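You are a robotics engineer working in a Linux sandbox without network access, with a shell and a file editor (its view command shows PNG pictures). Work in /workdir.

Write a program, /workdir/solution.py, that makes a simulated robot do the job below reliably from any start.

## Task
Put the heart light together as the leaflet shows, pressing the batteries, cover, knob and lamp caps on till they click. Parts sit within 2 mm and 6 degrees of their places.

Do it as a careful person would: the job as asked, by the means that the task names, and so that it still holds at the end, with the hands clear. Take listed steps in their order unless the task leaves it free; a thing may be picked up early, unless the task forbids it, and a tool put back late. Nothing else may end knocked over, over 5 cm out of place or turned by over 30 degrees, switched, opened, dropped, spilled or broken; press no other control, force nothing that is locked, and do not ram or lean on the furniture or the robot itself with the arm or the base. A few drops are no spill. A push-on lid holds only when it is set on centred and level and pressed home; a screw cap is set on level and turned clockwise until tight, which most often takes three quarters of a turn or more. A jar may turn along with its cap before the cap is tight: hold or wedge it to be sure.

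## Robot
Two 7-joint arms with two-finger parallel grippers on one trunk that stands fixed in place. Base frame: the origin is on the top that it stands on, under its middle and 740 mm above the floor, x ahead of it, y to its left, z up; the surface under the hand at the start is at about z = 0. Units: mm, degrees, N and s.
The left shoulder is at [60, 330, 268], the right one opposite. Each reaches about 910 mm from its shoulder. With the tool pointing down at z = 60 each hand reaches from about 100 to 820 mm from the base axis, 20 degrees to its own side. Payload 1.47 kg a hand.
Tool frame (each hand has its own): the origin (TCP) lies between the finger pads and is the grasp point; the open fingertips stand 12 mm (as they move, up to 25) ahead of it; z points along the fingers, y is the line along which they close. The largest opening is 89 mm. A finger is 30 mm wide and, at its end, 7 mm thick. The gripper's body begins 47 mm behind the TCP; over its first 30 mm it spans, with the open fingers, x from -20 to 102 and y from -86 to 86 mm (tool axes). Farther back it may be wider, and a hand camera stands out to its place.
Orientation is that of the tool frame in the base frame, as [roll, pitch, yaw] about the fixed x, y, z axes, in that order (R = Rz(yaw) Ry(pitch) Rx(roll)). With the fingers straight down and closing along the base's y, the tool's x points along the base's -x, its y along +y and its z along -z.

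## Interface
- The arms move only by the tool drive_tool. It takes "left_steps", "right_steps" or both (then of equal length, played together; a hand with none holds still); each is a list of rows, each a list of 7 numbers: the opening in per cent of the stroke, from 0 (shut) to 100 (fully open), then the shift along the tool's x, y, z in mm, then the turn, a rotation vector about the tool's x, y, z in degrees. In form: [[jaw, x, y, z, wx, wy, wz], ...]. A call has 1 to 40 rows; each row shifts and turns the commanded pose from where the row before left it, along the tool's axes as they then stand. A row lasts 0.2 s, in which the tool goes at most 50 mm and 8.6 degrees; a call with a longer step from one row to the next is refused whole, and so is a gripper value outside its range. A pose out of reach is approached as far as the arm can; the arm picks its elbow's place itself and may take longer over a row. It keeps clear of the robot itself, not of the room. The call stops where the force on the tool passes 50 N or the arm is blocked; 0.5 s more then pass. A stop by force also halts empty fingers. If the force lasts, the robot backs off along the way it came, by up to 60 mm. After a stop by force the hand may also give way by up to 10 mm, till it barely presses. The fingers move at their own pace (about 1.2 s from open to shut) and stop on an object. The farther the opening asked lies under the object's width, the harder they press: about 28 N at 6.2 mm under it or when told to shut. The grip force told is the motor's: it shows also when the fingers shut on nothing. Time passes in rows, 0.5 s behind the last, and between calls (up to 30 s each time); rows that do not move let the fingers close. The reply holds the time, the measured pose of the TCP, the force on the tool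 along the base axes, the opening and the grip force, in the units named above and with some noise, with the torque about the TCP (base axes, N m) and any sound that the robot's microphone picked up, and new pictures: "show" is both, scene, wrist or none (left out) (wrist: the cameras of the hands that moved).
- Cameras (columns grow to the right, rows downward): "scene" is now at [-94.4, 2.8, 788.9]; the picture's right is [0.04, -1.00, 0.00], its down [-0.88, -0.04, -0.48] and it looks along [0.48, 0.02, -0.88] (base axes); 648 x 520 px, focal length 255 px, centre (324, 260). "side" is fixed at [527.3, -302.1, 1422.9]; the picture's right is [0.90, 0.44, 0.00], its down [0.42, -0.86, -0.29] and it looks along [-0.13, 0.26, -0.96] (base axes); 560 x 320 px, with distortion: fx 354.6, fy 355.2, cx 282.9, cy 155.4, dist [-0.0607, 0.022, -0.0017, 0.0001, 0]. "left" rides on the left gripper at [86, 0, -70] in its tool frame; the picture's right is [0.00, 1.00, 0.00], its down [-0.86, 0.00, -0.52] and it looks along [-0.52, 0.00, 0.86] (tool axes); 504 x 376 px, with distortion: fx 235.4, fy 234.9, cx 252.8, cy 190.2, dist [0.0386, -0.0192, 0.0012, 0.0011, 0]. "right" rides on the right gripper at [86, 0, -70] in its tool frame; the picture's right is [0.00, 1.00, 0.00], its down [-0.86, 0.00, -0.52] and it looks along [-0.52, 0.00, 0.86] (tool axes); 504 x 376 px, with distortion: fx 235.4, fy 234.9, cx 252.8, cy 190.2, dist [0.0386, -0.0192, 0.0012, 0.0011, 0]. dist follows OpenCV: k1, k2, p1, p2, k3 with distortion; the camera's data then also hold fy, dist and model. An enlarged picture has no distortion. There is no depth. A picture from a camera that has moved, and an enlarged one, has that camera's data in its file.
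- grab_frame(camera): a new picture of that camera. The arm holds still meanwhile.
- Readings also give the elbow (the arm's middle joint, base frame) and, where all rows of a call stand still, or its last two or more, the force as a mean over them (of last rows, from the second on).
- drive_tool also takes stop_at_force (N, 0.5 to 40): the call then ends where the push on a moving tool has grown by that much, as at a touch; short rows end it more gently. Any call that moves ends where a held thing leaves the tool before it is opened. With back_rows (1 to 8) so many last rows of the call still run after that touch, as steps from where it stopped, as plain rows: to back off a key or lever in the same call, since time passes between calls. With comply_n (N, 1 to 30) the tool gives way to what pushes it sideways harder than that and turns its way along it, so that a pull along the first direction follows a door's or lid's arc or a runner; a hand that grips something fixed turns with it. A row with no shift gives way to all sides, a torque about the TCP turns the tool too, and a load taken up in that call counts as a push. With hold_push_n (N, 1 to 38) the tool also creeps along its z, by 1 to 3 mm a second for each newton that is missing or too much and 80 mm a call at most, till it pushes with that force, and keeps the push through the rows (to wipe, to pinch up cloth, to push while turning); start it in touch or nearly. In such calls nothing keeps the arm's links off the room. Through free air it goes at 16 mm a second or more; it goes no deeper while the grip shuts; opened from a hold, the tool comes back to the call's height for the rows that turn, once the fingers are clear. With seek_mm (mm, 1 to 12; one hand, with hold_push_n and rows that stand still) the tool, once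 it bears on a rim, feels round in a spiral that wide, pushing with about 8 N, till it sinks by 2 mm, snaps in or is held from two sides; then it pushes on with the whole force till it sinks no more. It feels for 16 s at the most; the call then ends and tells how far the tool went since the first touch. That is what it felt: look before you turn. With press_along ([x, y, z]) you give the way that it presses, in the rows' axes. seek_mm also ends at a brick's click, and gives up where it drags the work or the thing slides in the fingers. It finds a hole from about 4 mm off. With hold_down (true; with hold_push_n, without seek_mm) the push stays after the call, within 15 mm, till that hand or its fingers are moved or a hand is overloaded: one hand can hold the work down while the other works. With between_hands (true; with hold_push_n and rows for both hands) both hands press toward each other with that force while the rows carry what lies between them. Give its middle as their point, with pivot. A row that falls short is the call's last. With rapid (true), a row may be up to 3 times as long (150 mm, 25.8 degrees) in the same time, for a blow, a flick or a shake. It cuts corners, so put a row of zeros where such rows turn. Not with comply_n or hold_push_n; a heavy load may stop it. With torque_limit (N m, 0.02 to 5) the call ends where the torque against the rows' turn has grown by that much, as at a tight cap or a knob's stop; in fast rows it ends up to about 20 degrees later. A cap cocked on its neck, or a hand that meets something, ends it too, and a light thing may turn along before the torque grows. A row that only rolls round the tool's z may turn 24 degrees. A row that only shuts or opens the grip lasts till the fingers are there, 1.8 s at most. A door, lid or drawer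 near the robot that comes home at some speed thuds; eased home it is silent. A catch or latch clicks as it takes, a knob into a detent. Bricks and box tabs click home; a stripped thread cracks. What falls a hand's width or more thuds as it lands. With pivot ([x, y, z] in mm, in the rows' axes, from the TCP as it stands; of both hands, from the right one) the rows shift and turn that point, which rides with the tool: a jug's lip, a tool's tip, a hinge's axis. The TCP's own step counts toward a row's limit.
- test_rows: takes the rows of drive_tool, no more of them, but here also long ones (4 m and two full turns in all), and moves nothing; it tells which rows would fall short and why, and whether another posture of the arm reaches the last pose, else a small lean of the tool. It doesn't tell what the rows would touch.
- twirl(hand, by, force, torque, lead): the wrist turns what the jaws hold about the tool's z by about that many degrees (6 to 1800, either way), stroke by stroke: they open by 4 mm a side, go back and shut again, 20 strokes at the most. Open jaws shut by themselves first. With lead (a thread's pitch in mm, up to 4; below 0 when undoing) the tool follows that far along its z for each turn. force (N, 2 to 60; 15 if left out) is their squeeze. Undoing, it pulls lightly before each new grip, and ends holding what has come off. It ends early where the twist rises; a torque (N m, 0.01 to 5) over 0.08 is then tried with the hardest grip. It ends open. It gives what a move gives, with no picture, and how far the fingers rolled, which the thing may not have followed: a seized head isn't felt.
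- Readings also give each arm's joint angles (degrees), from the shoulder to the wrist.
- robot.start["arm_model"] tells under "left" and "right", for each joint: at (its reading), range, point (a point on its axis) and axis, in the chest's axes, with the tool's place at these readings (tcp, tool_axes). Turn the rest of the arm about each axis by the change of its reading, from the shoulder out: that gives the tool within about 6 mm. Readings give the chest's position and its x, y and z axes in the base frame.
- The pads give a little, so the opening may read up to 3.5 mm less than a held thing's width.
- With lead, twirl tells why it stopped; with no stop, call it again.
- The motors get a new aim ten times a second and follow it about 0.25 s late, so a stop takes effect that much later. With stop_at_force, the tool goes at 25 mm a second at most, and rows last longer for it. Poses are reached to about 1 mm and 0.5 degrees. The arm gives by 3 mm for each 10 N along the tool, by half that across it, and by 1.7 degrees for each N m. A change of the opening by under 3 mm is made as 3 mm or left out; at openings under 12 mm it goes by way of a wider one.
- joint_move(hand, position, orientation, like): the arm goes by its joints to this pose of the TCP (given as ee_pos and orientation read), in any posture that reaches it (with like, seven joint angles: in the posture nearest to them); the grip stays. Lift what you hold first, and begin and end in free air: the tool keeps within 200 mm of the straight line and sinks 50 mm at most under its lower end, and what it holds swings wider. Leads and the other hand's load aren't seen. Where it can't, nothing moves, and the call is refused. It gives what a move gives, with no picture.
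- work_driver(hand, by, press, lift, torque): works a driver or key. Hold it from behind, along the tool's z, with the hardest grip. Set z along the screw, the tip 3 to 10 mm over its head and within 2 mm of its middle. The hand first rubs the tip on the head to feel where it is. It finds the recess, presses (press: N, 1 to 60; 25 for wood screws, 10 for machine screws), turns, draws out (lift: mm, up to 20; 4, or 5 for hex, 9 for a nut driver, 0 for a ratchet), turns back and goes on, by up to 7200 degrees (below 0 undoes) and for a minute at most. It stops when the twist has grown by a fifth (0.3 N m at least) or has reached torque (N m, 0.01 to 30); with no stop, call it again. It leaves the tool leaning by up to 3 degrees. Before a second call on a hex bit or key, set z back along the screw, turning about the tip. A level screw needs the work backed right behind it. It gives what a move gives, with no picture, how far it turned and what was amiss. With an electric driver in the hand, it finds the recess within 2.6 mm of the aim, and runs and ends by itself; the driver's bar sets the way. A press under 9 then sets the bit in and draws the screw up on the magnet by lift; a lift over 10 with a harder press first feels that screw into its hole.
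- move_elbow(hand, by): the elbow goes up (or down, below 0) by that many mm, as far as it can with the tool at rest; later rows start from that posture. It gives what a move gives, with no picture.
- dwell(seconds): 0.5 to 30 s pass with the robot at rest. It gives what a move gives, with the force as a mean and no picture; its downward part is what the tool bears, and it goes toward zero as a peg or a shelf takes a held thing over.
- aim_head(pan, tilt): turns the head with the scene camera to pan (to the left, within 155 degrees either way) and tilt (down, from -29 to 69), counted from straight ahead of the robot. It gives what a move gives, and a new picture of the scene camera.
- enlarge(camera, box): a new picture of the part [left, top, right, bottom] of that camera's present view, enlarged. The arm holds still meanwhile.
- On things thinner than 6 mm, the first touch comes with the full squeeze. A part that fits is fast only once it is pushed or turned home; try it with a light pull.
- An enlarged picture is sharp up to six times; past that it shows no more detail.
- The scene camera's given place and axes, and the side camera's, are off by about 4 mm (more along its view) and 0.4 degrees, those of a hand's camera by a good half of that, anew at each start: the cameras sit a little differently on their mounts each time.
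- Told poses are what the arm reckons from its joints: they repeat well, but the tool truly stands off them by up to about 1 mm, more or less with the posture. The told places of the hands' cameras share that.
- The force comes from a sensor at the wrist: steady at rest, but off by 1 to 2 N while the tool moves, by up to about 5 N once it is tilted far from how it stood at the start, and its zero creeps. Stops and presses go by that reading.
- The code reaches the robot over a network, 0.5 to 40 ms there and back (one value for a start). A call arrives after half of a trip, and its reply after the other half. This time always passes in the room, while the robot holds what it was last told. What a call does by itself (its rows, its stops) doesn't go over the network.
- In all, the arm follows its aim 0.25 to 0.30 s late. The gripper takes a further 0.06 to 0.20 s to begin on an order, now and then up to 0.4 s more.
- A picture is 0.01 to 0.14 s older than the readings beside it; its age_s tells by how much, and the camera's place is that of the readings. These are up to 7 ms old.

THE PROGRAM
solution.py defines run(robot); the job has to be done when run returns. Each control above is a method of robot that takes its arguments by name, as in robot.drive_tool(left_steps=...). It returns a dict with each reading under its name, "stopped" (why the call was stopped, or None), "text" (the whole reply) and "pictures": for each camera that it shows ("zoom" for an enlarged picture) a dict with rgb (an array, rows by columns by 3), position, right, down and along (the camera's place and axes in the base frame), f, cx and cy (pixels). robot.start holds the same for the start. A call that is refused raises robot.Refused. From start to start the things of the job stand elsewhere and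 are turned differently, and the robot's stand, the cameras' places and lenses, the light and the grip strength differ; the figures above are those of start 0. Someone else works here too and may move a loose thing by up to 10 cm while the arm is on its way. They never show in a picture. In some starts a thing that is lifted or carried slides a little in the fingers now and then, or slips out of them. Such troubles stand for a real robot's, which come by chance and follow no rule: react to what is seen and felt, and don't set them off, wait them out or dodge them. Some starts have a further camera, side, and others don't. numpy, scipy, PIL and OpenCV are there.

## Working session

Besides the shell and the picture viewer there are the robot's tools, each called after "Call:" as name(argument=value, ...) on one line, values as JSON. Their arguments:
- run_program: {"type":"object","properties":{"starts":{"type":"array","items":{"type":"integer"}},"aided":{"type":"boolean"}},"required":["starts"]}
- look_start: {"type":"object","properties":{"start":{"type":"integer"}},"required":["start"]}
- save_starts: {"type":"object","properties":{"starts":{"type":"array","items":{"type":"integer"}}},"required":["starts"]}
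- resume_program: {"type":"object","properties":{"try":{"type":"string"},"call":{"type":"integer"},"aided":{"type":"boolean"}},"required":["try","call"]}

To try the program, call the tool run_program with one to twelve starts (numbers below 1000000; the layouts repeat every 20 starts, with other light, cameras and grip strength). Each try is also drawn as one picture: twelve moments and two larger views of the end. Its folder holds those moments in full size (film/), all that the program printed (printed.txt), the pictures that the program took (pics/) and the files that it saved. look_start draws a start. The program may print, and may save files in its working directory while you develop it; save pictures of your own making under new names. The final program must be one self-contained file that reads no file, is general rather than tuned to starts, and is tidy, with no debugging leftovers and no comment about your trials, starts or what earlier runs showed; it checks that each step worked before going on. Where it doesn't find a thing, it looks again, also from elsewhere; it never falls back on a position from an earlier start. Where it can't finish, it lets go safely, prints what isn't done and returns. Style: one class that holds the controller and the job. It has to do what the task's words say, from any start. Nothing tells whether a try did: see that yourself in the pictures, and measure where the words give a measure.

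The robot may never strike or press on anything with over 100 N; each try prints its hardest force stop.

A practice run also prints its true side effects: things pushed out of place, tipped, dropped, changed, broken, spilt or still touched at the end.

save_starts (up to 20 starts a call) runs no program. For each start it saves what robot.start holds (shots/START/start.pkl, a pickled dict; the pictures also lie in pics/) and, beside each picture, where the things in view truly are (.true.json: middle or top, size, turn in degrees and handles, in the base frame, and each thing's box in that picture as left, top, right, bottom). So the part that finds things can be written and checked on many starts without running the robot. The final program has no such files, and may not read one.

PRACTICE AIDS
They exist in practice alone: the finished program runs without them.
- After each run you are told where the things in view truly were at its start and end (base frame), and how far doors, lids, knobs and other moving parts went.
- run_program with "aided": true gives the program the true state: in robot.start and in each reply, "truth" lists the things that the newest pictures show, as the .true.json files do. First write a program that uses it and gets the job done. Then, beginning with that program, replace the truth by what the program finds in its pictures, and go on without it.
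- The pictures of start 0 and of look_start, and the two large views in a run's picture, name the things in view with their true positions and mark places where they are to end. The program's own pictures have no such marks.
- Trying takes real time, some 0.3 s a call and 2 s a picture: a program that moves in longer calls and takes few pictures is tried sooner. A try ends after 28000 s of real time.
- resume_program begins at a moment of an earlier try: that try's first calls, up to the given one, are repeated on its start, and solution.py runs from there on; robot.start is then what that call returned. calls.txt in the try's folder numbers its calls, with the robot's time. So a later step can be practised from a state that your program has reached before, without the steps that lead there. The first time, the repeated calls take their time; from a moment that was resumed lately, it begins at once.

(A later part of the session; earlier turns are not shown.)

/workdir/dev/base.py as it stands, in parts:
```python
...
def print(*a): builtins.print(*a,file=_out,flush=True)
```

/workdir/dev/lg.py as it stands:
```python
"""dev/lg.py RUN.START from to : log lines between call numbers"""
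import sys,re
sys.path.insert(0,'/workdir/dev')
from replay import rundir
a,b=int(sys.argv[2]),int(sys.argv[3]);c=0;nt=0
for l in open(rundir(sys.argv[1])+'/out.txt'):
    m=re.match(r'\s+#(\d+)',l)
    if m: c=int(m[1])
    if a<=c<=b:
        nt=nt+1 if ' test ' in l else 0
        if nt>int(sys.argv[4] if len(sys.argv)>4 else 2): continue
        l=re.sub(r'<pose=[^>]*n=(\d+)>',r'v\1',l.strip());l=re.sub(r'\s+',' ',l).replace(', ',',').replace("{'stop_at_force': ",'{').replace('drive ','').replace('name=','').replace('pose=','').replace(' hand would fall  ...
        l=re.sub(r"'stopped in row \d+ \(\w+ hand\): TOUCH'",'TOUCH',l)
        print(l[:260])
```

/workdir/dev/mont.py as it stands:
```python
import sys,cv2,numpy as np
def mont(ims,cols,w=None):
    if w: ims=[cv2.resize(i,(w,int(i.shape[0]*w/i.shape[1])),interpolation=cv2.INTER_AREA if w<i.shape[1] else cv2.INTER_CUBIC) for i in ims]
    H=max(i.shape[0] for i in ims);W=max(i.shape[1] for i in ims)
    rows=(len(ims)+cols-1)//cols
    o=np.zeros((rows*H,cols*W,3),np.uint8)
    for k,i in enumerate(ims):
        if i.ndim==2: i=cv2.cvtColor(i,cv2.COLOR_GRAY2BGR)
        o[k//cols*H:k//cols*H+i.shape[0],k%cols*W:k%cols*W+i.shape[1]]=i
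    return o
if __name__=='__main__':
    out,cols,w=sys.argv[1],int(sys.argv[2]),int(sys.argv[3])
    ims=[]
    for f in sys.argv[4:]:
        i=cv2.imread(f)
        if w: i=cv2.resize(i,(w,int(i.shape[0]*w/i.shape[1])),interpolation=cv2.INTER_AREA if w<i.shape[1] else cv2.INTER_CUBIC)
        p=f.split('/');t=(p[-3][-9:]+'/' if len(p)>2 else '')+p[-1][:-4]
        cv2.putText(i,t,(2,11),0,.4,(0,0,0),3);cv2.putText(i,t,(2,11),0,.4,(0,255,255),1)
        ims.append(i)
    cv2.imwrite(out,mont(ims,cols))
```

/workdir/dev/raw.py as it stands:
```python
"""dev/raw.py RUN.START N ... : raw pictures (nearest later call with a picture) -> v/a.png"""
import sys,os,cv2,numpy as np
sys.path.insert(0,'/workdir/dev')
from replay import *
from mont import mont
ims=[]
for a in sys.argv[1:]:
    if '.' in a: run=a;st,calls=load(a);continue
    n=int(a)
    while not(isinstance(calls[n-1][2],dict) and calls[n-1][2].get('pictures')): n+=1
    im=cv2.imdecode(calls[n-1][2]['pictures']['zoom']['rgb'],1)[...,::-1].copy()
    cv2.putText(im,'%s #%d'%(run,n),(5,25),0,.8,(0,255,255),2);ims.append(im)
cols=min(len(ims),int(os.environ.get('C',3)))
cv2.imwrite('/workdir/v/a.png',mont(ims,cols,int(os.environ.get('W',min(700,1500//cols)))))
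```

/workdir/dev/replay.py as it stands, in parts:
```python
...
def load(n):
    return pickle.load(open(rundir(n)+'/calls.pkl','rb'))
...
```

```bash
cd /workdir && python3 dev/lg.py 21.62 295 362 | grep -v "^#.* \(test\|play\)" | cut -c1-200 | head -70; python3 dev/raw.py 21.62 300 309 312 320 323 343
```

```text
#296 438.8 r [228.2,-190.4,77.4] [-179.5,-0.1,19.7] F [0.0,0.1,-0.8] w 21.6 27.8 q [-115,43,144,175,-32,46,41]
#297 440.1 r [228.5,-190.7,77.0] [-179.7,0.1,19.4] F [0.3,0.2,-0.4] w 30.4 0.1 q [-114,43,144,175,-32,46,42]
#298 441.9 r [228.5,-190.7,77.0] [-179.7,0.1,19.4] F [0.3,0.2,-0.3] w 0.0 20.4 q [-114,43,144,175,-32,46,42]
DROP knob board frame [115.53 -43.23 56.3 ]
! line_up it slipped out of the fingers
! set_in it slipped out of the fingers
#299 442.6 r [228.5,-190.7,77.0] [-179.7,0.1,19.4] F [0.2,0.2,-0.3] w 0.0 20.0 q [-114,43,144,175,-32,46,42]
#301 444.6 r [229.2,-190.4,189.6] [-179.7,0.1,19.4] F [-0.2,-0.1,-0.8] w 0.0 19.9 q [-111,58,154,163,-22,74,41]
* measure_board -> v302
board [252.74 -76. 0. ] h-86.1 t0.0 score 0.79
* take_stock v302 knob -> None
loose red(170,-511) yellow(168,-307) white(134,-421) white(193,-261) knob(213,-205) yellow(305,-465) knob(390,-384) white(55,147) yellow(204,352) white(161,298) red(80,220) yellow(46,200)
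* find knob [88,-77.80,32.70] -> <knob [ 213.57 -205.11 14. ] h180.0 t0.0>
#304 449.9 r [351.5,-574.0,351.2] [179.9,0.0,-40.2] F [0.0,-0.1,-0.1] w 0.0 19.7 q [-134,48,126,112,-37,98,36]
#305 451.2 move_ r [351.6,-573.7,351.0] [179.9,0.0,-40.1] F [0.1,0.1,-0.2] w 0.0 20.2 q [-163,28,137,115,-18,86,18]
* choose_grasp <knob [ 213.57 -205.11 14. ] h180.0 t0.0> [88,-77.80,32.70] -> <tool=[ 213.57 -205.11 34.96] h-90.0 t180.0 direct=True cost=1.17 hand=left>
#308 457.8 l [212.1,-205.2,109.7] [179.7,-0.1,-145.0] F [-0.3,0.1,0.4] w 37.6 0.1 q [-82,-26,153,104,14,52,-80]
* take_stock v309 knob -> None
loose yellow(167,-307) white(193,-261) knob(215,-202) red(170,-511) white(134,-421) yellow(305,-465) knob(390,-384) white(55,147) yellow(204,352) white(161,298) red(80,220) yellow(46,200)
* measure_part <knob [ 204.28 -209.81 29.21] h-179.8 t100.5> [v310] -> <[ 204.28 -209.81 29.21] h16.5 t100.5 score=0.60>
* choose_grasp <knob [ 204.28 -209.81 29.21] h-179.8 t100.5> [88,-77.80,32.70] -> <tool=[ 204.52 -204.48 49.48] h177.5 t165.2 direct=False cost=127.79 hand=left>
#312 461.9 l [205.3,-193.6,88.6] [-165.1,0.1,177.5] F [-0.2,0.1,0.7] w 37.6 0.0 q [-78,-19,152,123,29,27,-131]
! measure_part it is not where it was seen
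! pick it is not where it was seen
#314 463.7 l [205.3,-193.7,88.7] [-165.1,0.1,177.5] F [0.1,-0.1,0.5] w 37.6 0.3 q [-78,-19,152,123,29,27,-131]
#316 465.7 l [204.8,-194.3,190.8] [-165.1,0.1,177.5] F [0.1,0.0,0.6] w 37.6 0.0 q [-71,-8,143,119,15,40,-120]
* measure_board -> v317
board [253.75 -76.64 0. ] h-86.0 t0.0 score 0.92
* take_stock v317 knob -> None
loose red(168,-513) yellow(166,-308) yellow(304,-461) white(133,-422) white(193,-261) knob(213,-205) knob(390,-384) white(55,147) yellow(204,352) white(161,298) red(80,220) yellow(46,200)
* find knob [88,-77.80,32.70] -> <knob [ 390.77 -384.43 14. ] h180.0 t0.0>
#319 474.5 l [352.4,574.8,349.3] [179.8,-0.2,39.9] F [-0.3,-0.1,0.3] w 37.6 0.2 q [-153,33,131,114,-24,88,23]
#320 475.5 move_ l [352.3,574.6,349.3] [179.8,-0.1,39.8] F [-0.6,-0.3,0.4] w 37.6 0.0 q [-168,26,139,115,-16,85,15]
* choose_grasp <knob [ 390.77 -384.43 14. ] h180.0 t0.0> [88,-77.80,32.70] -> <tool=[ 394.77 -384.43 34.96] h-0.0 t180.0 direct=True cost=4.37 hand=right>
#323 480.2 r [394.0,-385.4,110.0] [-179.9,0.5,54.8] F [-0.2,-0.1,-0.5] w 38.0 0.0 q [-122,33,112,150,-41,52,-32]
#324 481.4 move_ r [394.7,-384.7,109.6] [-179.9,0.5,54.8] F [0.1,-0.1,-1.0] w 38.0 0.0 q [-148,18,138,152,-18,43,-50]
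* take_stock v325 knob -> None
loose yellow(181,-310) yellow(308,-461) knob(259,-325) red(168,-513) white(133,-422) white(193,-261) knob(213,-205) white(55,147) yellow(204,352) white(161,298) red(80,220) yellow(46,200)
! measure_part it is not where it was seen
! pick it is not where it was seen
#327 483.2 r [394.8,-384.8,109.9] [-179.9,0.5,54.8] F [0.1,-0.1,-0.9] w 38.0 0.0 q [-148,18,137,152,-18,43,-50]
#329 484.9 r [394.4,-385.0,190.1] [-179.9,0.5,54.8] F [-0.1,-0.3,-0.4] w 38.0 0.1 q [-147,29,141,145,-20,60,-46]
* take_stock v330 knob -> None
loose yellow(169,-310) yellow(307,-461) white(135,-424) white(195,-262) red(168,-513) knob(213,-205) white(55,147) yellow(204,352) white(161,298) red(80,220) yellow(46,200)
* find knob [88,-77.80,32.70] -> <knob [ 213.9 -205.43 14. ] h90.0 t0.0>
#332 490.2 r [350.5,-574.5,349.6] [-179.8,-0.2,-39.7] F [0.2,-0.4,-0.3] w 38.0 0.1 q [-153,34,131,114,-24,89,23]
#333 491.2 move_ r [350.7,-574.4,349.4] [-179.8,-0.1,-39.7] F [0.1,0.2,-0.3] w 38.0 0.0 q [-166,27,139,115,-17,85,16]
* choose_grasp <knob [ 213.9 -205.43 14. ] h90.0 t0.0> [88,-77.80,32.70] -> <tool=[ 213.9 -205.43 34.96] h-90.0 t180.0 direct=True cost=1.17 hand=left>
#336 497.7 l [213.3,-206.5,111.6] [179.8,-0.3,-145.1] F [-0.5,0.0,0.5] w 37.6 0.0 q [-80,-27,151,104,16,52,-82]
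* take_stock v337 knob -> None
loose yellow(166,-308) white(192,-262) knob(215,-202) yellow(307,-461) white(135,-424) red(168,-513) white(55,147) yellow(204,352) white(161,298) red(80,220) yellow(46,200)
* measure_part <knob [ 204.45 -209.93 29.21] h-179.5 t100.2> [v338] -> <[ 204.45 -209.93 29.21] h16.9 t100.2 score=0.59>
* choose_grasp <knob [ 204.45 -209.93 29.21] h-179.5 t100.2> [88,-77.80,32.70] -> <tool=[ 204.65 -204.59 49.48] h177.9 t165.2 direct=False cost=127.54 hand=left>
#340 501.7 l [205.4,-194.4,88.7] [-165.2,0.4,178.2] F [-0.4,-0.1,1.0] w 37.6 0.1 q [-79,-20,152,123,28,27,-129]
* measure_part <knob [ 202.02 -202.08 27.5 ] h95.3 t99.4> [v338,v341] -> <[ 202.02 -202.08 27.5 ] h-84.2 t99.4 score=0.53>
* choose_grasp <knob [ 202.02 -202.08 27.5 ] h95.3 t99.4> [88,-77.80,32.70] -> <tool=[ 201.82 -199.88 51.2 ] h-84.7 t165.0 direct=False cost=121.86 hand=left>
#343 507.1 l [200.9,-189.8,89.4] [-179.9,-15.1,-84.6] F [-0.3,0.0,0.7] w 37.6 0.0 q [-58,-24,132,123,41,29,-40]
! measure_part it is not where it was seen
! pick it is not where it was seen
#345 509.2 l [200.8,-189.9,89.4] [-179.9,-15.1,-84.7] F [-0.2,-0.3,0.7] w 37.6 0.0 q [-58,-24,132,123,41,29,-40]
#347 511.2 l [200.9,-189.1,189.5] [-179.9,-15.1,-84.7] F [-0.3,-0.2,0.8] w 37.6 0.1 q [-46,-12,118,120,21,40,-25]
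* measure_board -> v348
board [253.59 -76.63 0. ] h-86.0 t0.0 score 0.86
* take_stock v348 knob -> None
loose yellow(166,-309) white(193,-261) knob(204,-138) knob(212,-203) yellow(307,-461) white(135,-424) red(168,-513) white(55,147) yellow(204,352) white(161,298) red(80,220) yellow(46,200)
* find knob [88,-77.80,32.70] -> <knob [ 204.96 -138.66 30. ] h143.1 t0.0>
* choose_grasp <knob [ 204.96 -138.66 30. ] h143.1 t0.0> [88,-77.80,32.70] -> <tool=[ 204.96 -138.66 50.96] h-96.9 t180.0 direct=True cost=1.17 hand=left>
#351 515.3 l [204.7,-138.2,125.6] [180.0,0.1,-41.9] F [-0.6,-0.3,0.6] w 37.6 0.1 q [-46,-24,115,119,28,52,10]
* take_stock v352 knob -> None
loose yellow(169,-302) white(193,-260) knob(211,-205) yellow(307,-461) white(135,-424) red(168,-513) white(55,147) yellow(204,352) white(161,298) red(80,220) yellow(46,200)
```

View /workdir/v/a.png

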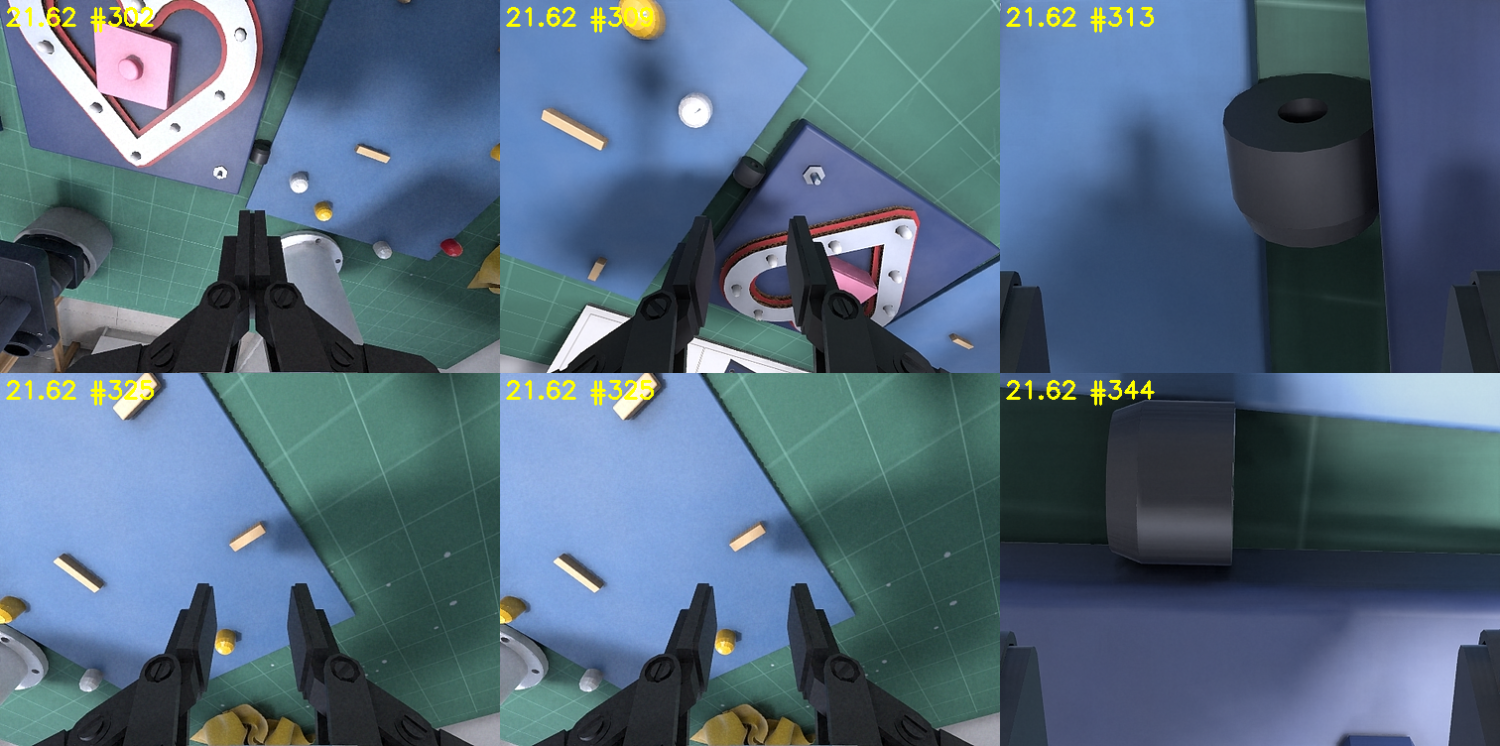

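```bash
cd /workdir && cat dev/mkset.py dev/fits.py; cat dev/stock.py
```

```text
"""dev/mkset.py RUN : saves all measure_part calls (inputs, results) of a run to dev/sets/"""
import sys,glob,pickle,os,io,contextlib,copy,numpy as np
sys.path.insert(0,'/workdir/dev')
from replay import *
from multiprocessing import Pool
def one(run):
    g=module(open(rundir(run)+'/solution.py').read());H=g['HeartLight'];m0=H.measure_part;out=[]
    def mp(self,part,views):
        e=dict(run=run,name=part.name,guess=part.pose.copy(),views=[dict(vars(v),rgb=np.uint8(v.rgb)) for v in views],pose=None,score=0)
        e['ground']=float(self.ground[g['map_cells'](g['carry'](part.pose,g['lattice']((-12,0,12),(-12,0,12),(0,))))].min())
        out.append(e);r=m0(self,part,views);e.update(pose=part.pose.copy(),score=r.score);return r
    H.measure_part=mp
    with contextlib.redirect_stdout(io.StringIO()):
        try: g['run'](Replay(run))
        except End as e: pass
    pickle.dump(out,open('/workdir/dev/sets/%s.pkl'%run,'wb'));return len(out)
if __name__=='__main__':
    os.makedirs('/workdir/dev/sets',exist_ok=True)
    runs=['%s.%s'%(sys.argv[1],d.split('start')[1]) for d in glob.glob('/workdir/runs/%03d_*'%int(sys.argv[1]))]
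    print(Pool(2).map(one,runs))
"""dev/fits.py PATTERN NAME from to : current fit on recorded sets; draws into v/a.png"""
import sys,time;sys.path.insert(0,'/workdir/dev')
from sets import *
from mont import mont
np.set_printoptions(precision=1,suppress=True,linewidth=200)
ims=[]
for e in entries(sys.argv[1]):
    if not e.name.startswith(sys.argv[2]) or not int(sys.argv[3])<=e.views[-1].n<=int(sys.argv[4]): continue
    f=fit_part(e.name,e.guess,e.views)
    if not f.score: print(e.run,e.views[-1].n,'none');continue
    print(e.run,e.views[-1].n,len(e.views),'old %.2f new %.2f col'%(e.score,f.score),[round(float(colour_share(e.name,f.pose,v)),2) for v in e.views],f.pose[:3,3],round(tilt(f.pose)))
    v=e.views[-1];im=np.uint8(v.rgb[...,::-1]).copy()
    for u in pixels(v,carry(f.pose,contour(v,f.pose,KINDS[e.name].outline)[0])): cv2.circle(im,tuple(np.int32(u)),2,(0,255,0),-1)
    cv2.putText(im,'%s #%d'%(e.run,v.n),(5,25),0,.8,(0,255,255),2);ims.append(im)
if ims: cv2.imwrite('/workdir/v/a.png',mont(ims[:15],min(5,len(ims)),300))
"""dev/stock.py RUN.START from to : what the current take_stock finds on the board in an old run's wide views"""
import sys,io,contextlib,copy,numpy as np
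sys.path.insert(0,'/workdir/dev');sys.path.insert(0,'/workdir')
from replay import *
import main
from multiprocessing import Pool
def one(a):
    run,lo,hi=a[0],int(a[1]),int(a[2]);out=[]
    g=module(open(rundir(run)+'/solution.py').read());H=g['HeartLight'];t0=H.take_stock
    def ts(self,view,*w):
        if lo<=view.n<=hi and view.camera!='scene':
            J=main.HeartLight.__new__(main.HeartLight);J.__dict__.update(self.__dict__);J.ground=self.ground.copy()
            J.loose=[p for p in self.loose if 'heart' in p.name];J.take_stock(view)
            f=['%s(%d,%d,%d)%.1f'%(p.name[:3],*p.pose[:3,3],p.doubt) for p in J.loose if p.pose[2,3]>25 and 'heart' not in p.name]
            out.append('%d:%s'%(view.n,'+'.join(f)) if f else '.')
        return t0(self,view,*w)
    H.take_stock=ts
    with contextlib.redirect_stdout(io.StringIO()):
        try: g['run'](Replay(run,hi+1))
        except End as e: pass
    print(run,' '.join(out),flush=True)
if __name__=='__main__':
    A=sys.argv[1:];Pool(2,maxtasksperchild=1).map(one,[A[i:i+3] for i in range(0,len(A),3)],1)
```

```bash
cd /workdir && cat dev/sets.py; (timeout 570 python3 dev/mkset.py 21; ls dev/sets | grep '^21')
```

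```text
import sys,glob,pickle,numpy as np
sys.path.insert(0,'/workdir')
from main import *
def entries(pat='*'):
    for f in sorted(glob.glob('/workdir/dev/sets/%s.pkl'%pat)):
        for e in pickle.load(open(f,'rb')):
            e['views']=[Record(**dict(v,rgb=np.float32(v['rgb']))) for v in e['views']]
            yield Record(**e)
21.55.pkl
21.56.pkl
21.57.pkl
21.58.pkl
21.59.pkl
21.60.pkl
21.61.pkl
21.62.pkl
21.64.pkl
21.65.pkl
21.67.pkl
```

```bash
cd /workdir && pkill -f mkset; python3 dev/fits.py 21.62 knob 300 420; cp v/a.png v/b.png; python3 dev/fits.py 21.61 knob 290 480
```

```text
21.62 310 1 old 0.60 new 0.60 col [0.75] [ 204.3 -209.8   29.2] 101
21.62 313 2 old 0.00 new 0.31 col [0.69, 0.3] [ 201.6 -211.1   35.3] 104
21.62 326 1 old 0.00 new 0.39 col [0.36] [ 399.7 -369.2   34.6] 133
21.62 338 1 old 0.59 new 0.59 col [0.73] [ 204.5 -209.9   29.2] 100
21.62 341 2 old 0.53 new 0.53 col [0.35, 0.75] [ 202.  -202.1   27.5] 99
21.62 344 3 old 0.00 new 0.30 col [0.84, 0.24, 0.62] [ 204.9 -212.    34.2] 93
21.62 353 1 old 0.00 new 0.34 col [0.78] [ 215.9 -141.6   50. ] 97
21.62 362 1 old 0.00 new 0.59 col [0.68] [ 203.8 -209.7   29.5] 101
21.62 371 1 old 0.62 new 0.62 col [0.94] [ 215.8 -209.    17.5] 91
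21.62 376 2 old 0.00 new 0.48 col [0.77, 0.39] [ 223.1 -214.2   34.2] 90
21.62 386 1 old 0.00 new 0.42 col [0.43] [ 253.3 -129.5   32.6] 101
21.62 401 1 old 0.00 new 0.39 col [0.38] [ 235.6 -102.7   52.4] 131
21.62 419 1 old 0.00 new 0.21 col [0.19] [252.1 337.7  17.1] 94
21.61 302 1 old 0.00 new 0.81 col [1.0] [ 267.5 -379.8    9.3] 0
21.61 314 1 old 0.96 new 0.96 col [0.98] [ 468.1 -494.    13.8] 0
21.61 317 2 old 0.94 new 0.94 col [0.98, 1.0] [ 467.9 -493.6   12.6] 0
21.61 336 1 old 0.00 new 0.43 col [0.58] [ 499.9 -380.6   17.2] 107
21.61 347 1 old 0.00 new 0.68 col [1.0] [ 271.3 -381.    17.5] 13
21.61 360 1 old 0.00 new 0.48 col [0.74] [321.9 -82.5  59.5] 101
21.61 372 1 old 0.00 new 0.44 col [0.58] [308.2 -78.5  49.6] 106
21.61 392 1 old 0.00 new 0.41 col [0.0] [ 359.  -330.1   16.5] 102
21.61 401 1 old 0.43 new 0.43 col [0.94] [ 280.  -188.4   50. ] 94
21.61 405 2 old 0.00 new 0.29 col [0.98, 0.94] [ 290.3 -185.7   66.7] 92
21.61 415 1 old 0.65 new 0.65 col [0.89] [ 314.1 -212.    34.9] 139
21.61 421 2 old 0.00 new 0.40 col [0.89, 0.97] [ 307.3 -209.1   28.9] 0
21.61 430 1 old 0.86 new 0.86 col [0.94] [ 301.1 -211.2   14.2] 20
21.61 433 2 old 0.85 new 0.85 col [0.94, 0.91] [ 301.7 -210.5   12.6] 22
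```

View /workdir/v/b.png

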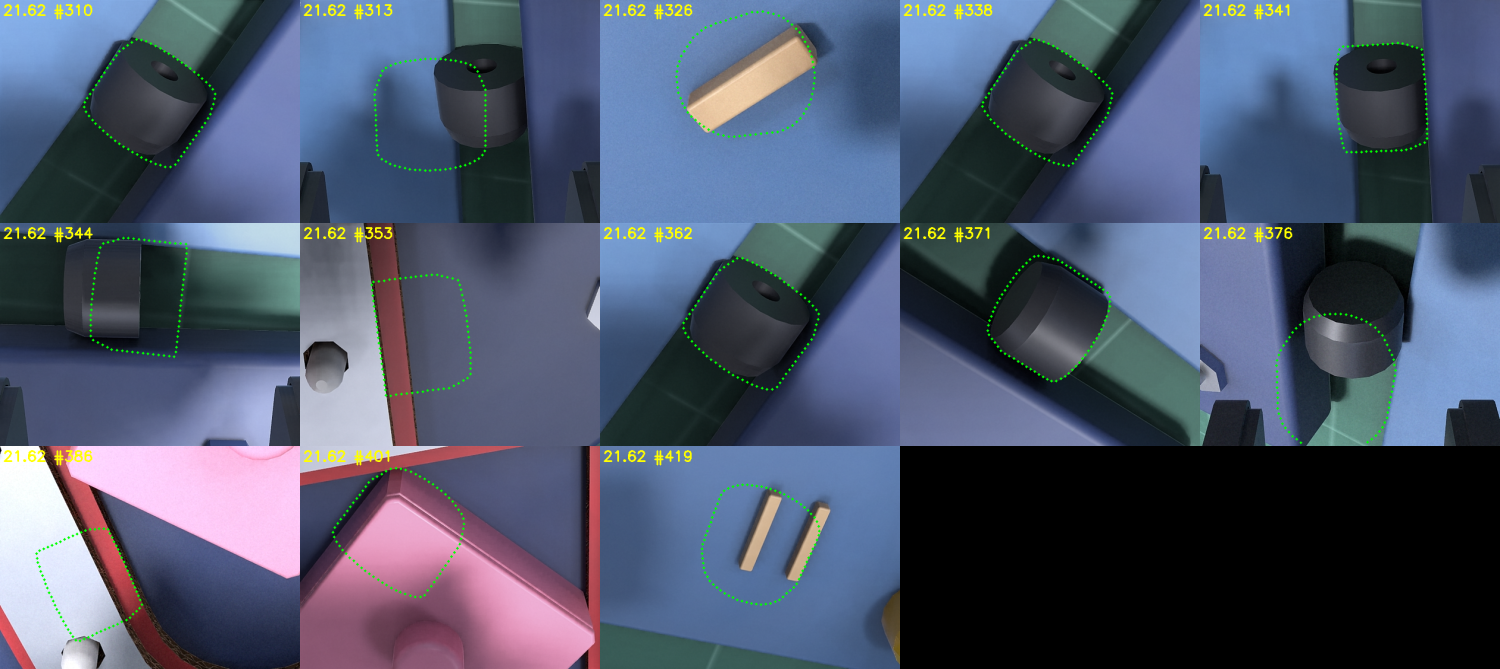

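View /workdir/v/a.png

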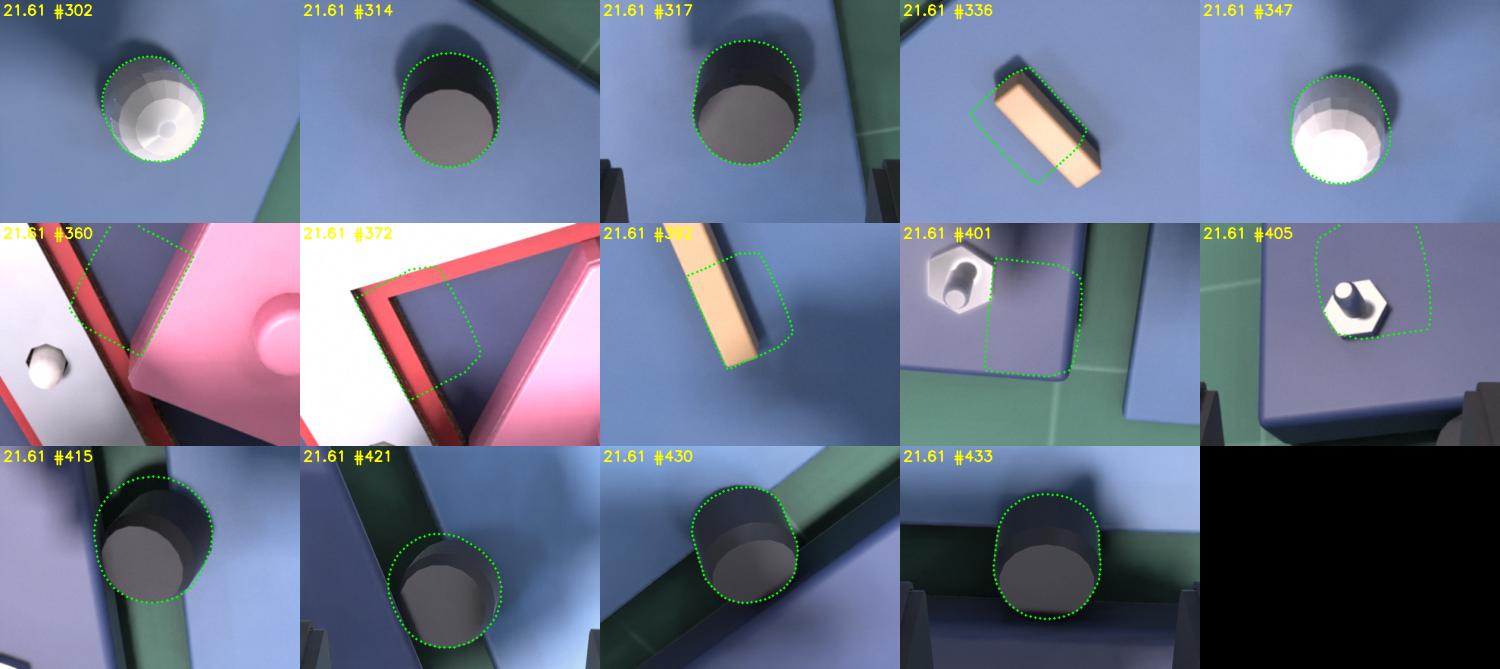

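```bash
cd /workdir && python3 dev/raw.py 21.57 86 97 21.67 126 128 21.60 459 465 21.59 808 813 816 ; grep -n "arm was stopped" runs/021_start59/out.txt | head -3; python3 dev/lg.py 21.59 805 836 | cut -c1-190 | grep -v "^loose" | head -44
```

```text
1222: ! pick the arm was stopped on its way
#805 1073.0 r [390.5,38.8,94.4] [179.9,0.0,59.5] F [-0.2,0.9,-0.6] w 0.0 20.5 q [39,15,9,121,-3,43,-8] ['stops so far: 1,the hardest at 50 N']
DROP yellow cap board frame [-69.91 42.09 75. ]
! line_up it slipped out of the fingers
! set_in it slipped out of the fingers
#806 1073.8 r [390.5,38.8,94.4] [179.9,0.0,59.5] F [-0.2,0.9,-0.7] w 0.0 20.9 q [39,15,9,121,-3,43,-8] ['stops so far: 1,the hardest at 50 N']
#808 1075.8 r [389.8,38.8,189.9] [179.9,-0.1,59.5] F [-0.5,0.6,-0.7] w 0.0 20.8 q [38,6,10,115,-1,57,-10] ['stops so far: 1,the hardest at 50 N']
* measure_board -> v809
board [346.34 -29.34 0. ] h-91.3 t0.0 score 0.75
* take_stock v809 yellow cap -> None
* find yellow cap [-39.77,75.41,42.70] -> <yellow cap [385.58 19.07 32. ] h116.6 t0.0>
* choose_grasp <yellow cap [385.58 19.07 32. ] h116.6 t0.0> [-39.77,75.41,42.70] -> <tool=[385.58 19.07 50.98] h56.6 t180.0 direct=True cost=1.17 hand=right>
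#812 1079.6 r [385.7,19.1,126.4] [180.0,0.1,111.4] F [-0.3,0.6,-0.6] w 36.7 0.1 q [33,9,13,123,-3,47,-62] ['stops so far: 1,the hardest at 50 N']
* take_stock v813 yellow cap -> None
* measure_part <yellow cap [386.24 19.17 32.41] h-150.8 t92.7> [v814] -> <[386.24 19.17 31.27] h84.5 t92.7 score=1.00>
* choose_grasp <yellow cap [386.24 19.17 32.41] h-150.8 t92.7> [-39.77,75.41,42.70] -> <tool=[381.38 9.69 54.01] h15.6 t133.1 direct=False cost=108.23 hand=right>
#816 1085.2 r [360.6,-10.5,82.2] [-159.5,-43.1,15.8] F [-0.1,0.4,-0.9] w 36.7 0.2 q [93,22,-49,164,-13,-47,43] ['stops so far: 1,the hardest at 50 N']
* measure_part <yellow cap [386.74 19.93 32.57] h27.2 t89.0> [v814,v817] -> <[386.74 19.93 32.19] h-27.1 t89.0 score=0.99>
* choose_grasp <yellow cap [386.74 19.93 32.57] h27.2 t89.0> [-39.77,75.41,42.70] -> <tool=[379.55 9.86 54.25] h6.2 t123.6 direct=False cost=108.55 hand=right>
#819 1088.3 r {6} [361.6,-6.5,74.6] [-157.4,-48.0,10.8] F [-0.2,0.6,-0.3] w 36.7 0.0 q [96,31,-45,163,-2,-56,46] ['stops so far: 1,the hardest at 50 N',TOUCH]
! pick the fingers met something on their way down
#820 1089.5 r [346.4,-20.0,90.8] [-157.4,-48.0,10.7] F [-0.4,0.5,-1.0] w 36.7 0.1 q [100,24,-47,168,0,-54,42] ['stops so far: 1,the hardest at 50 N']
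#822 1091.4 r [346.0,-19.8,189.9] [-157.4,-47.9,10.7] F [-0.3,0.5,-1.3] w 36.7 0.1 q [114,-17,-45,165,54,-39,-19] ['stops so far: 1,the hardest at 50 N']
* measure_board -> v823
board [348.15 -29. 0. ] h-91.5 t0.0 score 0.81
* take_stock v823 yellow cap -> None
* find yellow cap [-39.77,75.41,42.70] -> <yellow cap [388.35 20.3 32. ] h26.6 t0.0>
* choose_grasp <yellow cap [388.35 20.3 32. ] h26.6 t0.0> [-39.77,75.41,42.70] -> <tool=[388.35 20.3 50.98] h71.6 t180.0 direct=True cost=1.17 hand=right>
#826 1096.0 r [388.6,20.2,126.5] [-180.0,0.0,16.6] F [-0.3,0.6,-1.3] w 36.7 0.0 q [7,12,40,123,-10,48,38] ['stops so far: 1,the hardest at 50 N']
* take_stock v827 yellow cap -> None
* measure_part <yellow cap [386.07 19.55 32.94] h27.1 t86.8> [v828] -> <[386.07 19.55 31.73] h-150.3 t86.8 score=0.97>
#830 1102.0 r [350.6,-574.7,349.6] [-179.9,0.0,-40.1] F [-0.3,0.7,-1.0] w 36.7 0.1 q [-26,-19,-10,116,-3,83,3] ['stops so far: 1,the hardest at 50 N']
* choose_grasp <yellow cap [386.07 19.55 32.94] h27.1 t86.8> [-39.77,75.41,42.70] -> <tool=[376.32 14.61 55.3 ] h26.9 t125.0 direct=False cost=105.79 hand=left>
#832 1108.6 l [346.6,0.2,77.7] [179.7,-55.0,27.2] F [0.5,0.5,0.5] w 28.1 0.0 q [-77,-22,147,131,-55,55,141] ['stops so far: 1,the hardest at 50 N']
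* measure_part <yellow cap [386.39 19.66 32.85] h26.9 t86.9> [v828,v833] -> <[386.39 19.66 32.36] h-87.1 t86.9 score=0.93>
* choose_grasp <yellow cap [386.39 19.66 32.85] h26.9 t86.9> [-39.77,75.41,42.70] -> <tool=[380.77 10.92 53.07] h5.6 t123.6 direct=False cost=96.76 hand=left>
#835 1111.0 l {6} [357.4,-2.6,71.4] [-161.5,-53.6,11.1] F [-0.2,0.4,3.9] w 36.7 0.2 q [-80,-27,149,125,-48,58,127] ['stops so far: 1,the hardest at 50 N',TOUCH]
! pick the fingers met something on their way down
#836 1112.1 l [337.9,-12.9,85.7] [-160.7,-53.7,10.4] F [0.4,0.2,0.6] w 36.7 0.0 q [-77,-26,149,124,-46,62,126] ['stops so far: 1,the hardest at 50 N']
```

View /workdir/v/a.png

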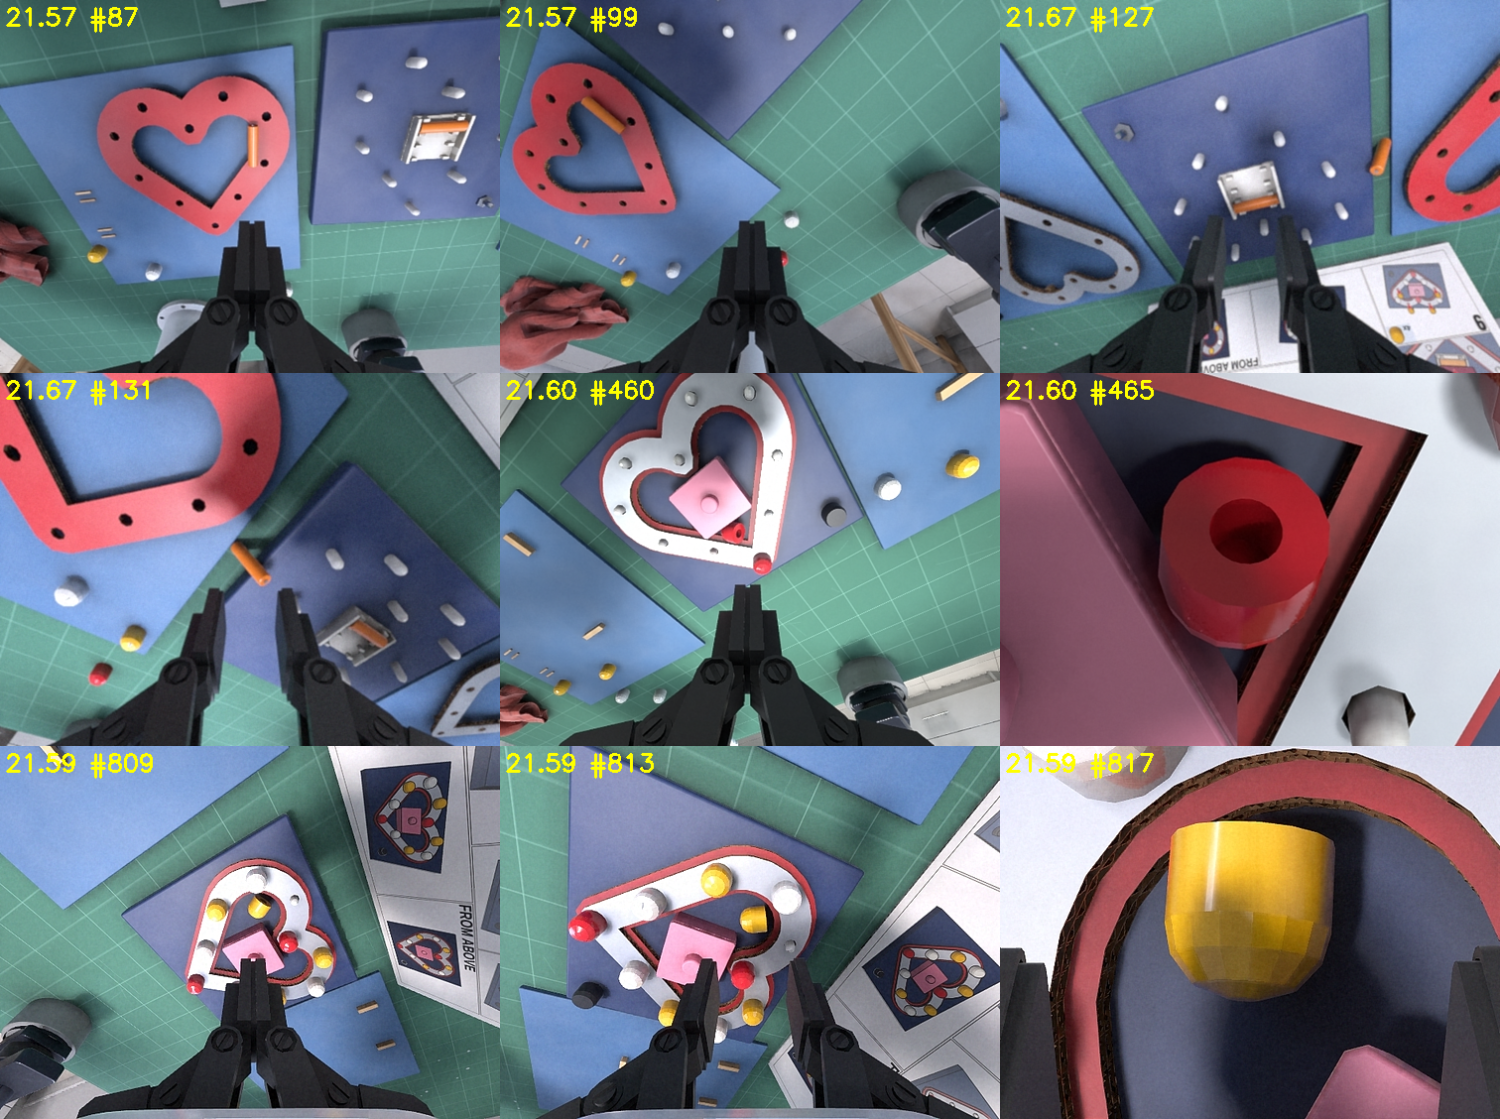

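```bash
cd /workdir && n=$(grep -n "hardest at 50" runs/021_start59/out.txt | head -1 | cut -d: -f1); sed -n "$((n-14)),$((n+6))p" runs/021_start59/out.txt | sed 's/  */ /g' | cut -c1-220; echo; sed -n 1212,1223p runs/021_start59/out.txt | sed 's/  */ /g' | cut -c1-220
```

```text
 * measure_board -> <pose=[244.47 63.86 158.32] h48.4 t149.0 n=613>
 board [346.45 -29.6 0. ] h-91.3 t0.0 score 0.90 
 * measure_held -> <pose=[309.02 7.78 68.1 ] h-89.3 t0.2 score=0.96>
 grip [-0.02 -0.14 19.4 ] z [ 0. 0. -1.] x [-0.82 -0.57 -0. ]
 * line_up [-35.80, -37.94, 42.70] -> [309.44 7.11 62.1 ] h138.5 t179.8
 #615 804.7 drive r {'stop_at_force': 5} [309.5, 7.5, 76.5] [179.9, 0.0, 138.4] F [-0.2, 0.5, -0.4] w 20.9 28.5 q [26, 6, 27, 138, -4, 36, -81] 
 #616 809.0 drive r {'stop_at_force': 9} [309.3, 7.9, 62.7] [-180.0, 0.0, 138.4] F [-1.1, 0.2, 0.0] w 20.9 28.0 q [26, 8, 26, 138, -6, 33, -80] ['stopped in row 19 (right hand): TOUCH']
 #617 810.3 drive r [309.3, 6.8, 62.7] [-180.0, 0.0, 138.4] F [-0.6, 0.5, -0.6] w 28.8 0.0 q [26, 8, 26, 139, -6, 33, -80] 
 #618 811.5 drive r [309.4, 6.9, 82.8] [179.9, 0.0, 138.4] F [-0.1, 0.4, -0.6] w 28.8 0.0 q [25, 5, 27, 138, -3, 37, -82] 
 #619 812.2 drive r [309.3, 6.9, 85.0] [-180.0, 0.0, 138.4] F [-0.4, 0.5, -0.6] w 28.8 0.0 q [25, 4, 27, 138, -3, 37, -82] 
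 #620 813.7 drive r [309.3, 6.9, 85.0] [-180.0, 0.0, 138.4] F [-0.5, 0.6, -0.7] w 0.0 22.9 q [25, 4, 27, 138, -3, 37, -82] 
 #621 816.2 drive r {'stop_at_force': 3} [309.2, 6.6, 78.2] [-180.0, 0.0, 138.4] F [-0.9, 0.2, 0.0] w 0.0 21.7 q [25, 5, 27, 138, -4, 36, -81] ['stopped in row 10 (right hand): TOUCH']
 #622 818.0 drive r [309.2, 6.6, 77.8] [179.4, 0.0, 138.4] F [-1.1, 0.5, 12.2] w 0.0 22.1 q [25, 5, 27, 139, -4, 35, -81] 
 #623 819.7 drive r [309.1, 6.6, 76.7] [179.2, -0.2, 138.5] F [0.1, 3.5, 21.7] w 0.0 21.6 q [25, 5, 27, 139, -4, 34, -81] ['heard: snap']
 #624 820.6 drive r [309.5, 6.7, 77.2] [179.1, 0.1, 138.5] F [-1.0, -0.3, 0.8] w 0.0 22.6 q [25, 5, 27, 139, -4, 34, -81] ['stops so far: 1, the hardest at 50 N', 'stopped in row 3 (right hand): the force on the tool pas
 * bear_down [-0.5 0.6 -0.7] -> None
 #625 821.6 drive r [308.9, 7.6, 88.8] [-180.0, -0.2, 138.5] F [-0.5, 0.6, -0.9] w 0.0 22.5 q [25, 4, 27, 138, -2, 38, -82] ['stops so far: 1, the hardest at 50 N']
 * press_home white cap [-35.80, -37.94, 42.70] -> None
 * set_in [-35.80, -37.94, 42.70] -> True
 * do_step white cap [-35.80, -37.94, 42.70] -> None
 * find white cap [-78.54, 51.55, 42.70] -> <name=white cap pose=[247.99 329.61 16. ] h180.0 t0.0>

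 * find yellow cap [-39.77, 75.41, 42.70] -> <name=yellow cap pose=[386.49 19.84 32. ] h20.6 t0.0>
 * choose_grasp <name=yellow cap pose=[386.49 19.84 32. ] h20.6 t0.0> [-39.77, 75.41, 42.70] -> <tool=[386.49 19.84 50.98] h-69.4 t180.0 direct=True cost=1.17 hand=left>
 #998 1332.3 drive l [386.3, 19.5, 126.3] [-180.0, 0.0, -14.4] F [-0.1, -0.3, -0.1] w 36.7 0.1 q [-97, -5, 141, 129, 5, 46, 25] ['stops so far: 1, the hardest at 50 N']
 * take_stock <pose=[469.42 -3.75 194.21] h-104.3 t148.6 n=999> yellow cap -> None
 loose yellow(381,17) white(308,227) white(443,174) white(291,377) white(349,376) white(-40,-126) white(23,-83)
 * measure_part <name=yellow cap pose=[383.94 17.38 32.89] h27.1 t87.1> [<pose=[469.42 -3.75 194.21] h-104.3 t148.6 n=1000>] -> <pose=[383.94 17.38 32.18] h169.4 t87.1 score=0.98>
 #1002 1338.3 drive l [351.7, 573.8, 351.0] [-179.9, 0.0, 39.9] F [0.1, -0.4, 0.1] w 36.7 0.0 q [-140, 43, 126, 113, -33, 95, 32] ['stops so far: 1, the hardest at 50 N']
 #1003 1339.6 move_ l [351.4, 573.8, 351.2] [-179.9, 0.0, 39.8] F [0.2, -0.3, -0.1] w 36.7 0.0 q [-170, 25, 141, 115, -15, 85, 15] 
 * choose_grasp <name=yellow cap pose=[383.94 17.38 32.89] h27.1 t87.1> [-39.77, 75.41, 42.70] -> <tool=[374.2 12.44 55.26] h26.9 t125.0 direct=False cost=106.00 hand=right>
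 #1005 1344.7 drive r [427.6, -132.1, 159.9] [-164.7, -35.0, 1.4] F [-0.2, 0.3, -1.0] w 27.7 0.0 q [-134, 8, 175, 143, 130, -12, -99] ['right hand out of reach, approached as far as the arm can: row 20 (row 20: joint 3 a
 ! pick the arm was stopped on its way
 #1006 1345.5 drive r [427.9, -132.5, 160.4] [-164.7, -35.1, 1.4] F [-0.2, 0.3, -1.1] w 27.7 0.0 q [-134, 8, 175, 143, 130, -12, -99] ['stops so far: 1, the hardest at 50 N']
```

```bash
cd /workdir && python3 - <<'E'
import sys;sys.path.insert(0,'dev')
from replay import *
import numpy as np
np.set_printoptions(precision=2,suppress=True,linewidth=200)
st,calls=load('21.59')
for n in (622,623,624):
    c=calls[n-1];print(n,c[0]);print(np.array(c[1]['right_steps'])[[0,3,5]]);print(c[2]['text'][:60],'|',c[2]['stopped'],'|',c[2]['right_ft_force'],c[2]['right_wrist_torque'])
print(calls[623][2]['text'])
E
grep -l "hardest" runs/01[6-9]*/out.txt runs/02*/out.txt
```

```text
622 drive_tool
[[ 0.   -0.08 -1.02  1.75 -0.    0.   -0.  ]
 [ 0.   -0.08 -1.02  1.75 -0.    0.   -0.  ]
 [ 0.    0.   -0.    0.   -0.    0.   -0.  ]]
t: 818.0
left_ee_pos: [353.3, 575.2, 347.6]
left_orientation | None | [-1.1, 0.5, 12.2] [-0.04, -0.07, 0.0]
623 drive_tool
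[[ 0.   -0.05 -1.01  1.75  0.15 -0.   -0.  ]
 [ 0.   -0.05 -0.99  1.76  0.15 -0.    0.  ]
 [ 0.    0.    0.    0.   -0.    0.    0.  ]]
t: 819.7
left_ee_pos: [353.3, 575.2, 347.6]
left_orientation | None | [0.1, 3.5, 21.7] [0.03, -0.09, 0.0]
624 drive_tool
[[ 0.    0.13  1.98 -3.52 -0.15  0.   -0.  ]
 [ 0.    0.13  2.01 -3.51 -0.15  0.    0.  ]
 [ 0.   -0.    0.    0.    0.    0.    0.  ]]
t: 820.6
left_ee_pos: [353.3, 575.2, 347.6]
left_orientation | stopped in row 3 (right hand): the force on the tool passed its limit at 50 N (the readings are from after the stop); the commanded pose is now the measured one | [-1.0, -0.3, 0.8] [-0.08, -0.06, 0.0]
t: 820.6
left_ee_pos: [353.3, 575.2, 347.6]
left_orientation: [179.9, -0.1, 39.7]
left_ft_force: [0.0, 0.1, 0.0]
left_wrist_torque: [-0.02, 0.01, -0.02]
left_gripper_width: 0.0
left_grasp_force: 22.7
left_joint angles: [-174.8, 24.1, 144.2, 115.8, -13.8, 84.3, 13.0]
left_elbow: [-18.0, 367.9, 552.9]
right_ee_pos: [309.5, 6.7, 77.2]
right_orientation: [179.1, 0.1, 138.5]
right_ft_force: [-1.0, -0.3, 0.8]
right_wrist_torque: [-0.08, -0.06, 0.0]
right_gripper_width: 0.0
right_grasp_force: 22.6
right_joint angles: [25.8, 5.3, 27.5, 139.6, -4.6, 34.9, -81.6]
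right_elbow: [116.0, -276.1, 554.9]
right joints allow a turn about the tool's z of: [260.0, -90.0]
chest position: [-0.0, -0.1, 267.9]
chest axes: [[1.0, 0.0, 0.0], [0.0, 1.0, 0.0], [0.0, 0.0, 1.0]]
head pan, tilt: [-1.7, 66.1]
stops so far: 1, the hardest at 50 N
stopped in row 3 (right hand): the force on the tool passed its limit at 50 N (the readings are from after the stop); the commanded pose is now the measured one
runs/021_start59/out.txt
```

```bash
cd /workdir && python3 dev/lg.py 21.67 86 132 | grep -v "^#\|^loose\|take_stock" | cut -c1-200 | head -20; python3 dev/fits.py 21.67 battery 90 400
```

```text
* press_home battery [-0.40,18.70,30.60] -> None
* set_in [-0.40,18.70,30.60] -> True
* do_step battery [-0.40,18.70,30.60] -> None
* find battery [-0.40,-7.30,30.60] -> <battery [406.16 -1.64 11.2 ] h95.2 t0.0>
* choose_grasp <battery [406.16 -1.64 11.2 ] h95.2 t0.0> [-0.40,-7.30,30.60] -> <tool=[406.16 -1.64 33.07] h-84.8 t180.0 direct=True cost=1.17 hand=right>
! measure_part it is not where it was seen
! pick it is not where it was seen
* measure_board -> v104
board [ 397.04 -113.36 0. ] h-91.1 t0.0 score 0.91
* find battery [-0.40,-7.30,30.60] -> <battery [413.81 12.37 11.2 ] h161.6 t0.0>
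* choose_grasp <battery [413.81 12.37 11.2 ] h161.6 t0.0> [-0.40,-7.30,30.60] -> <tool=[413.81 12.37 33.07] h-18.4 t180.0 direct=True cost=1.17 hand=right>
* measure_part <battery [400.1 2.95 8.41] h-108.8 t2.2> [v132] -> <[400.1 2.95 8.41] h71.2 t5.1 score=0.69>
! choose_grasp neither hand can get at it
! pick neither hand can get at it
21.67 100 1 old 0.00 new 0.17 col [0.49] [404.3  -0.5  11.8] 3
21.67 132 1 old 0.69 new 0.69 col [1.0] [400.1   2.9   8.4] 5
21.67 193 1 old 0.70 new 0.70 col [1.0] [396.5   4.5   6.4] 5
21.67 254 1 old 0.71 new 0.71 col [1.0] [397.7   4.4   7.3] 6
21.67 316 1 old 0.71 new 0.71 col [1.0] [397.4   4.2   6.8] 6
21.67 377 1 old 0.71 new 0.71 col [1.0] [397.6   4.3   7.4] 6
```

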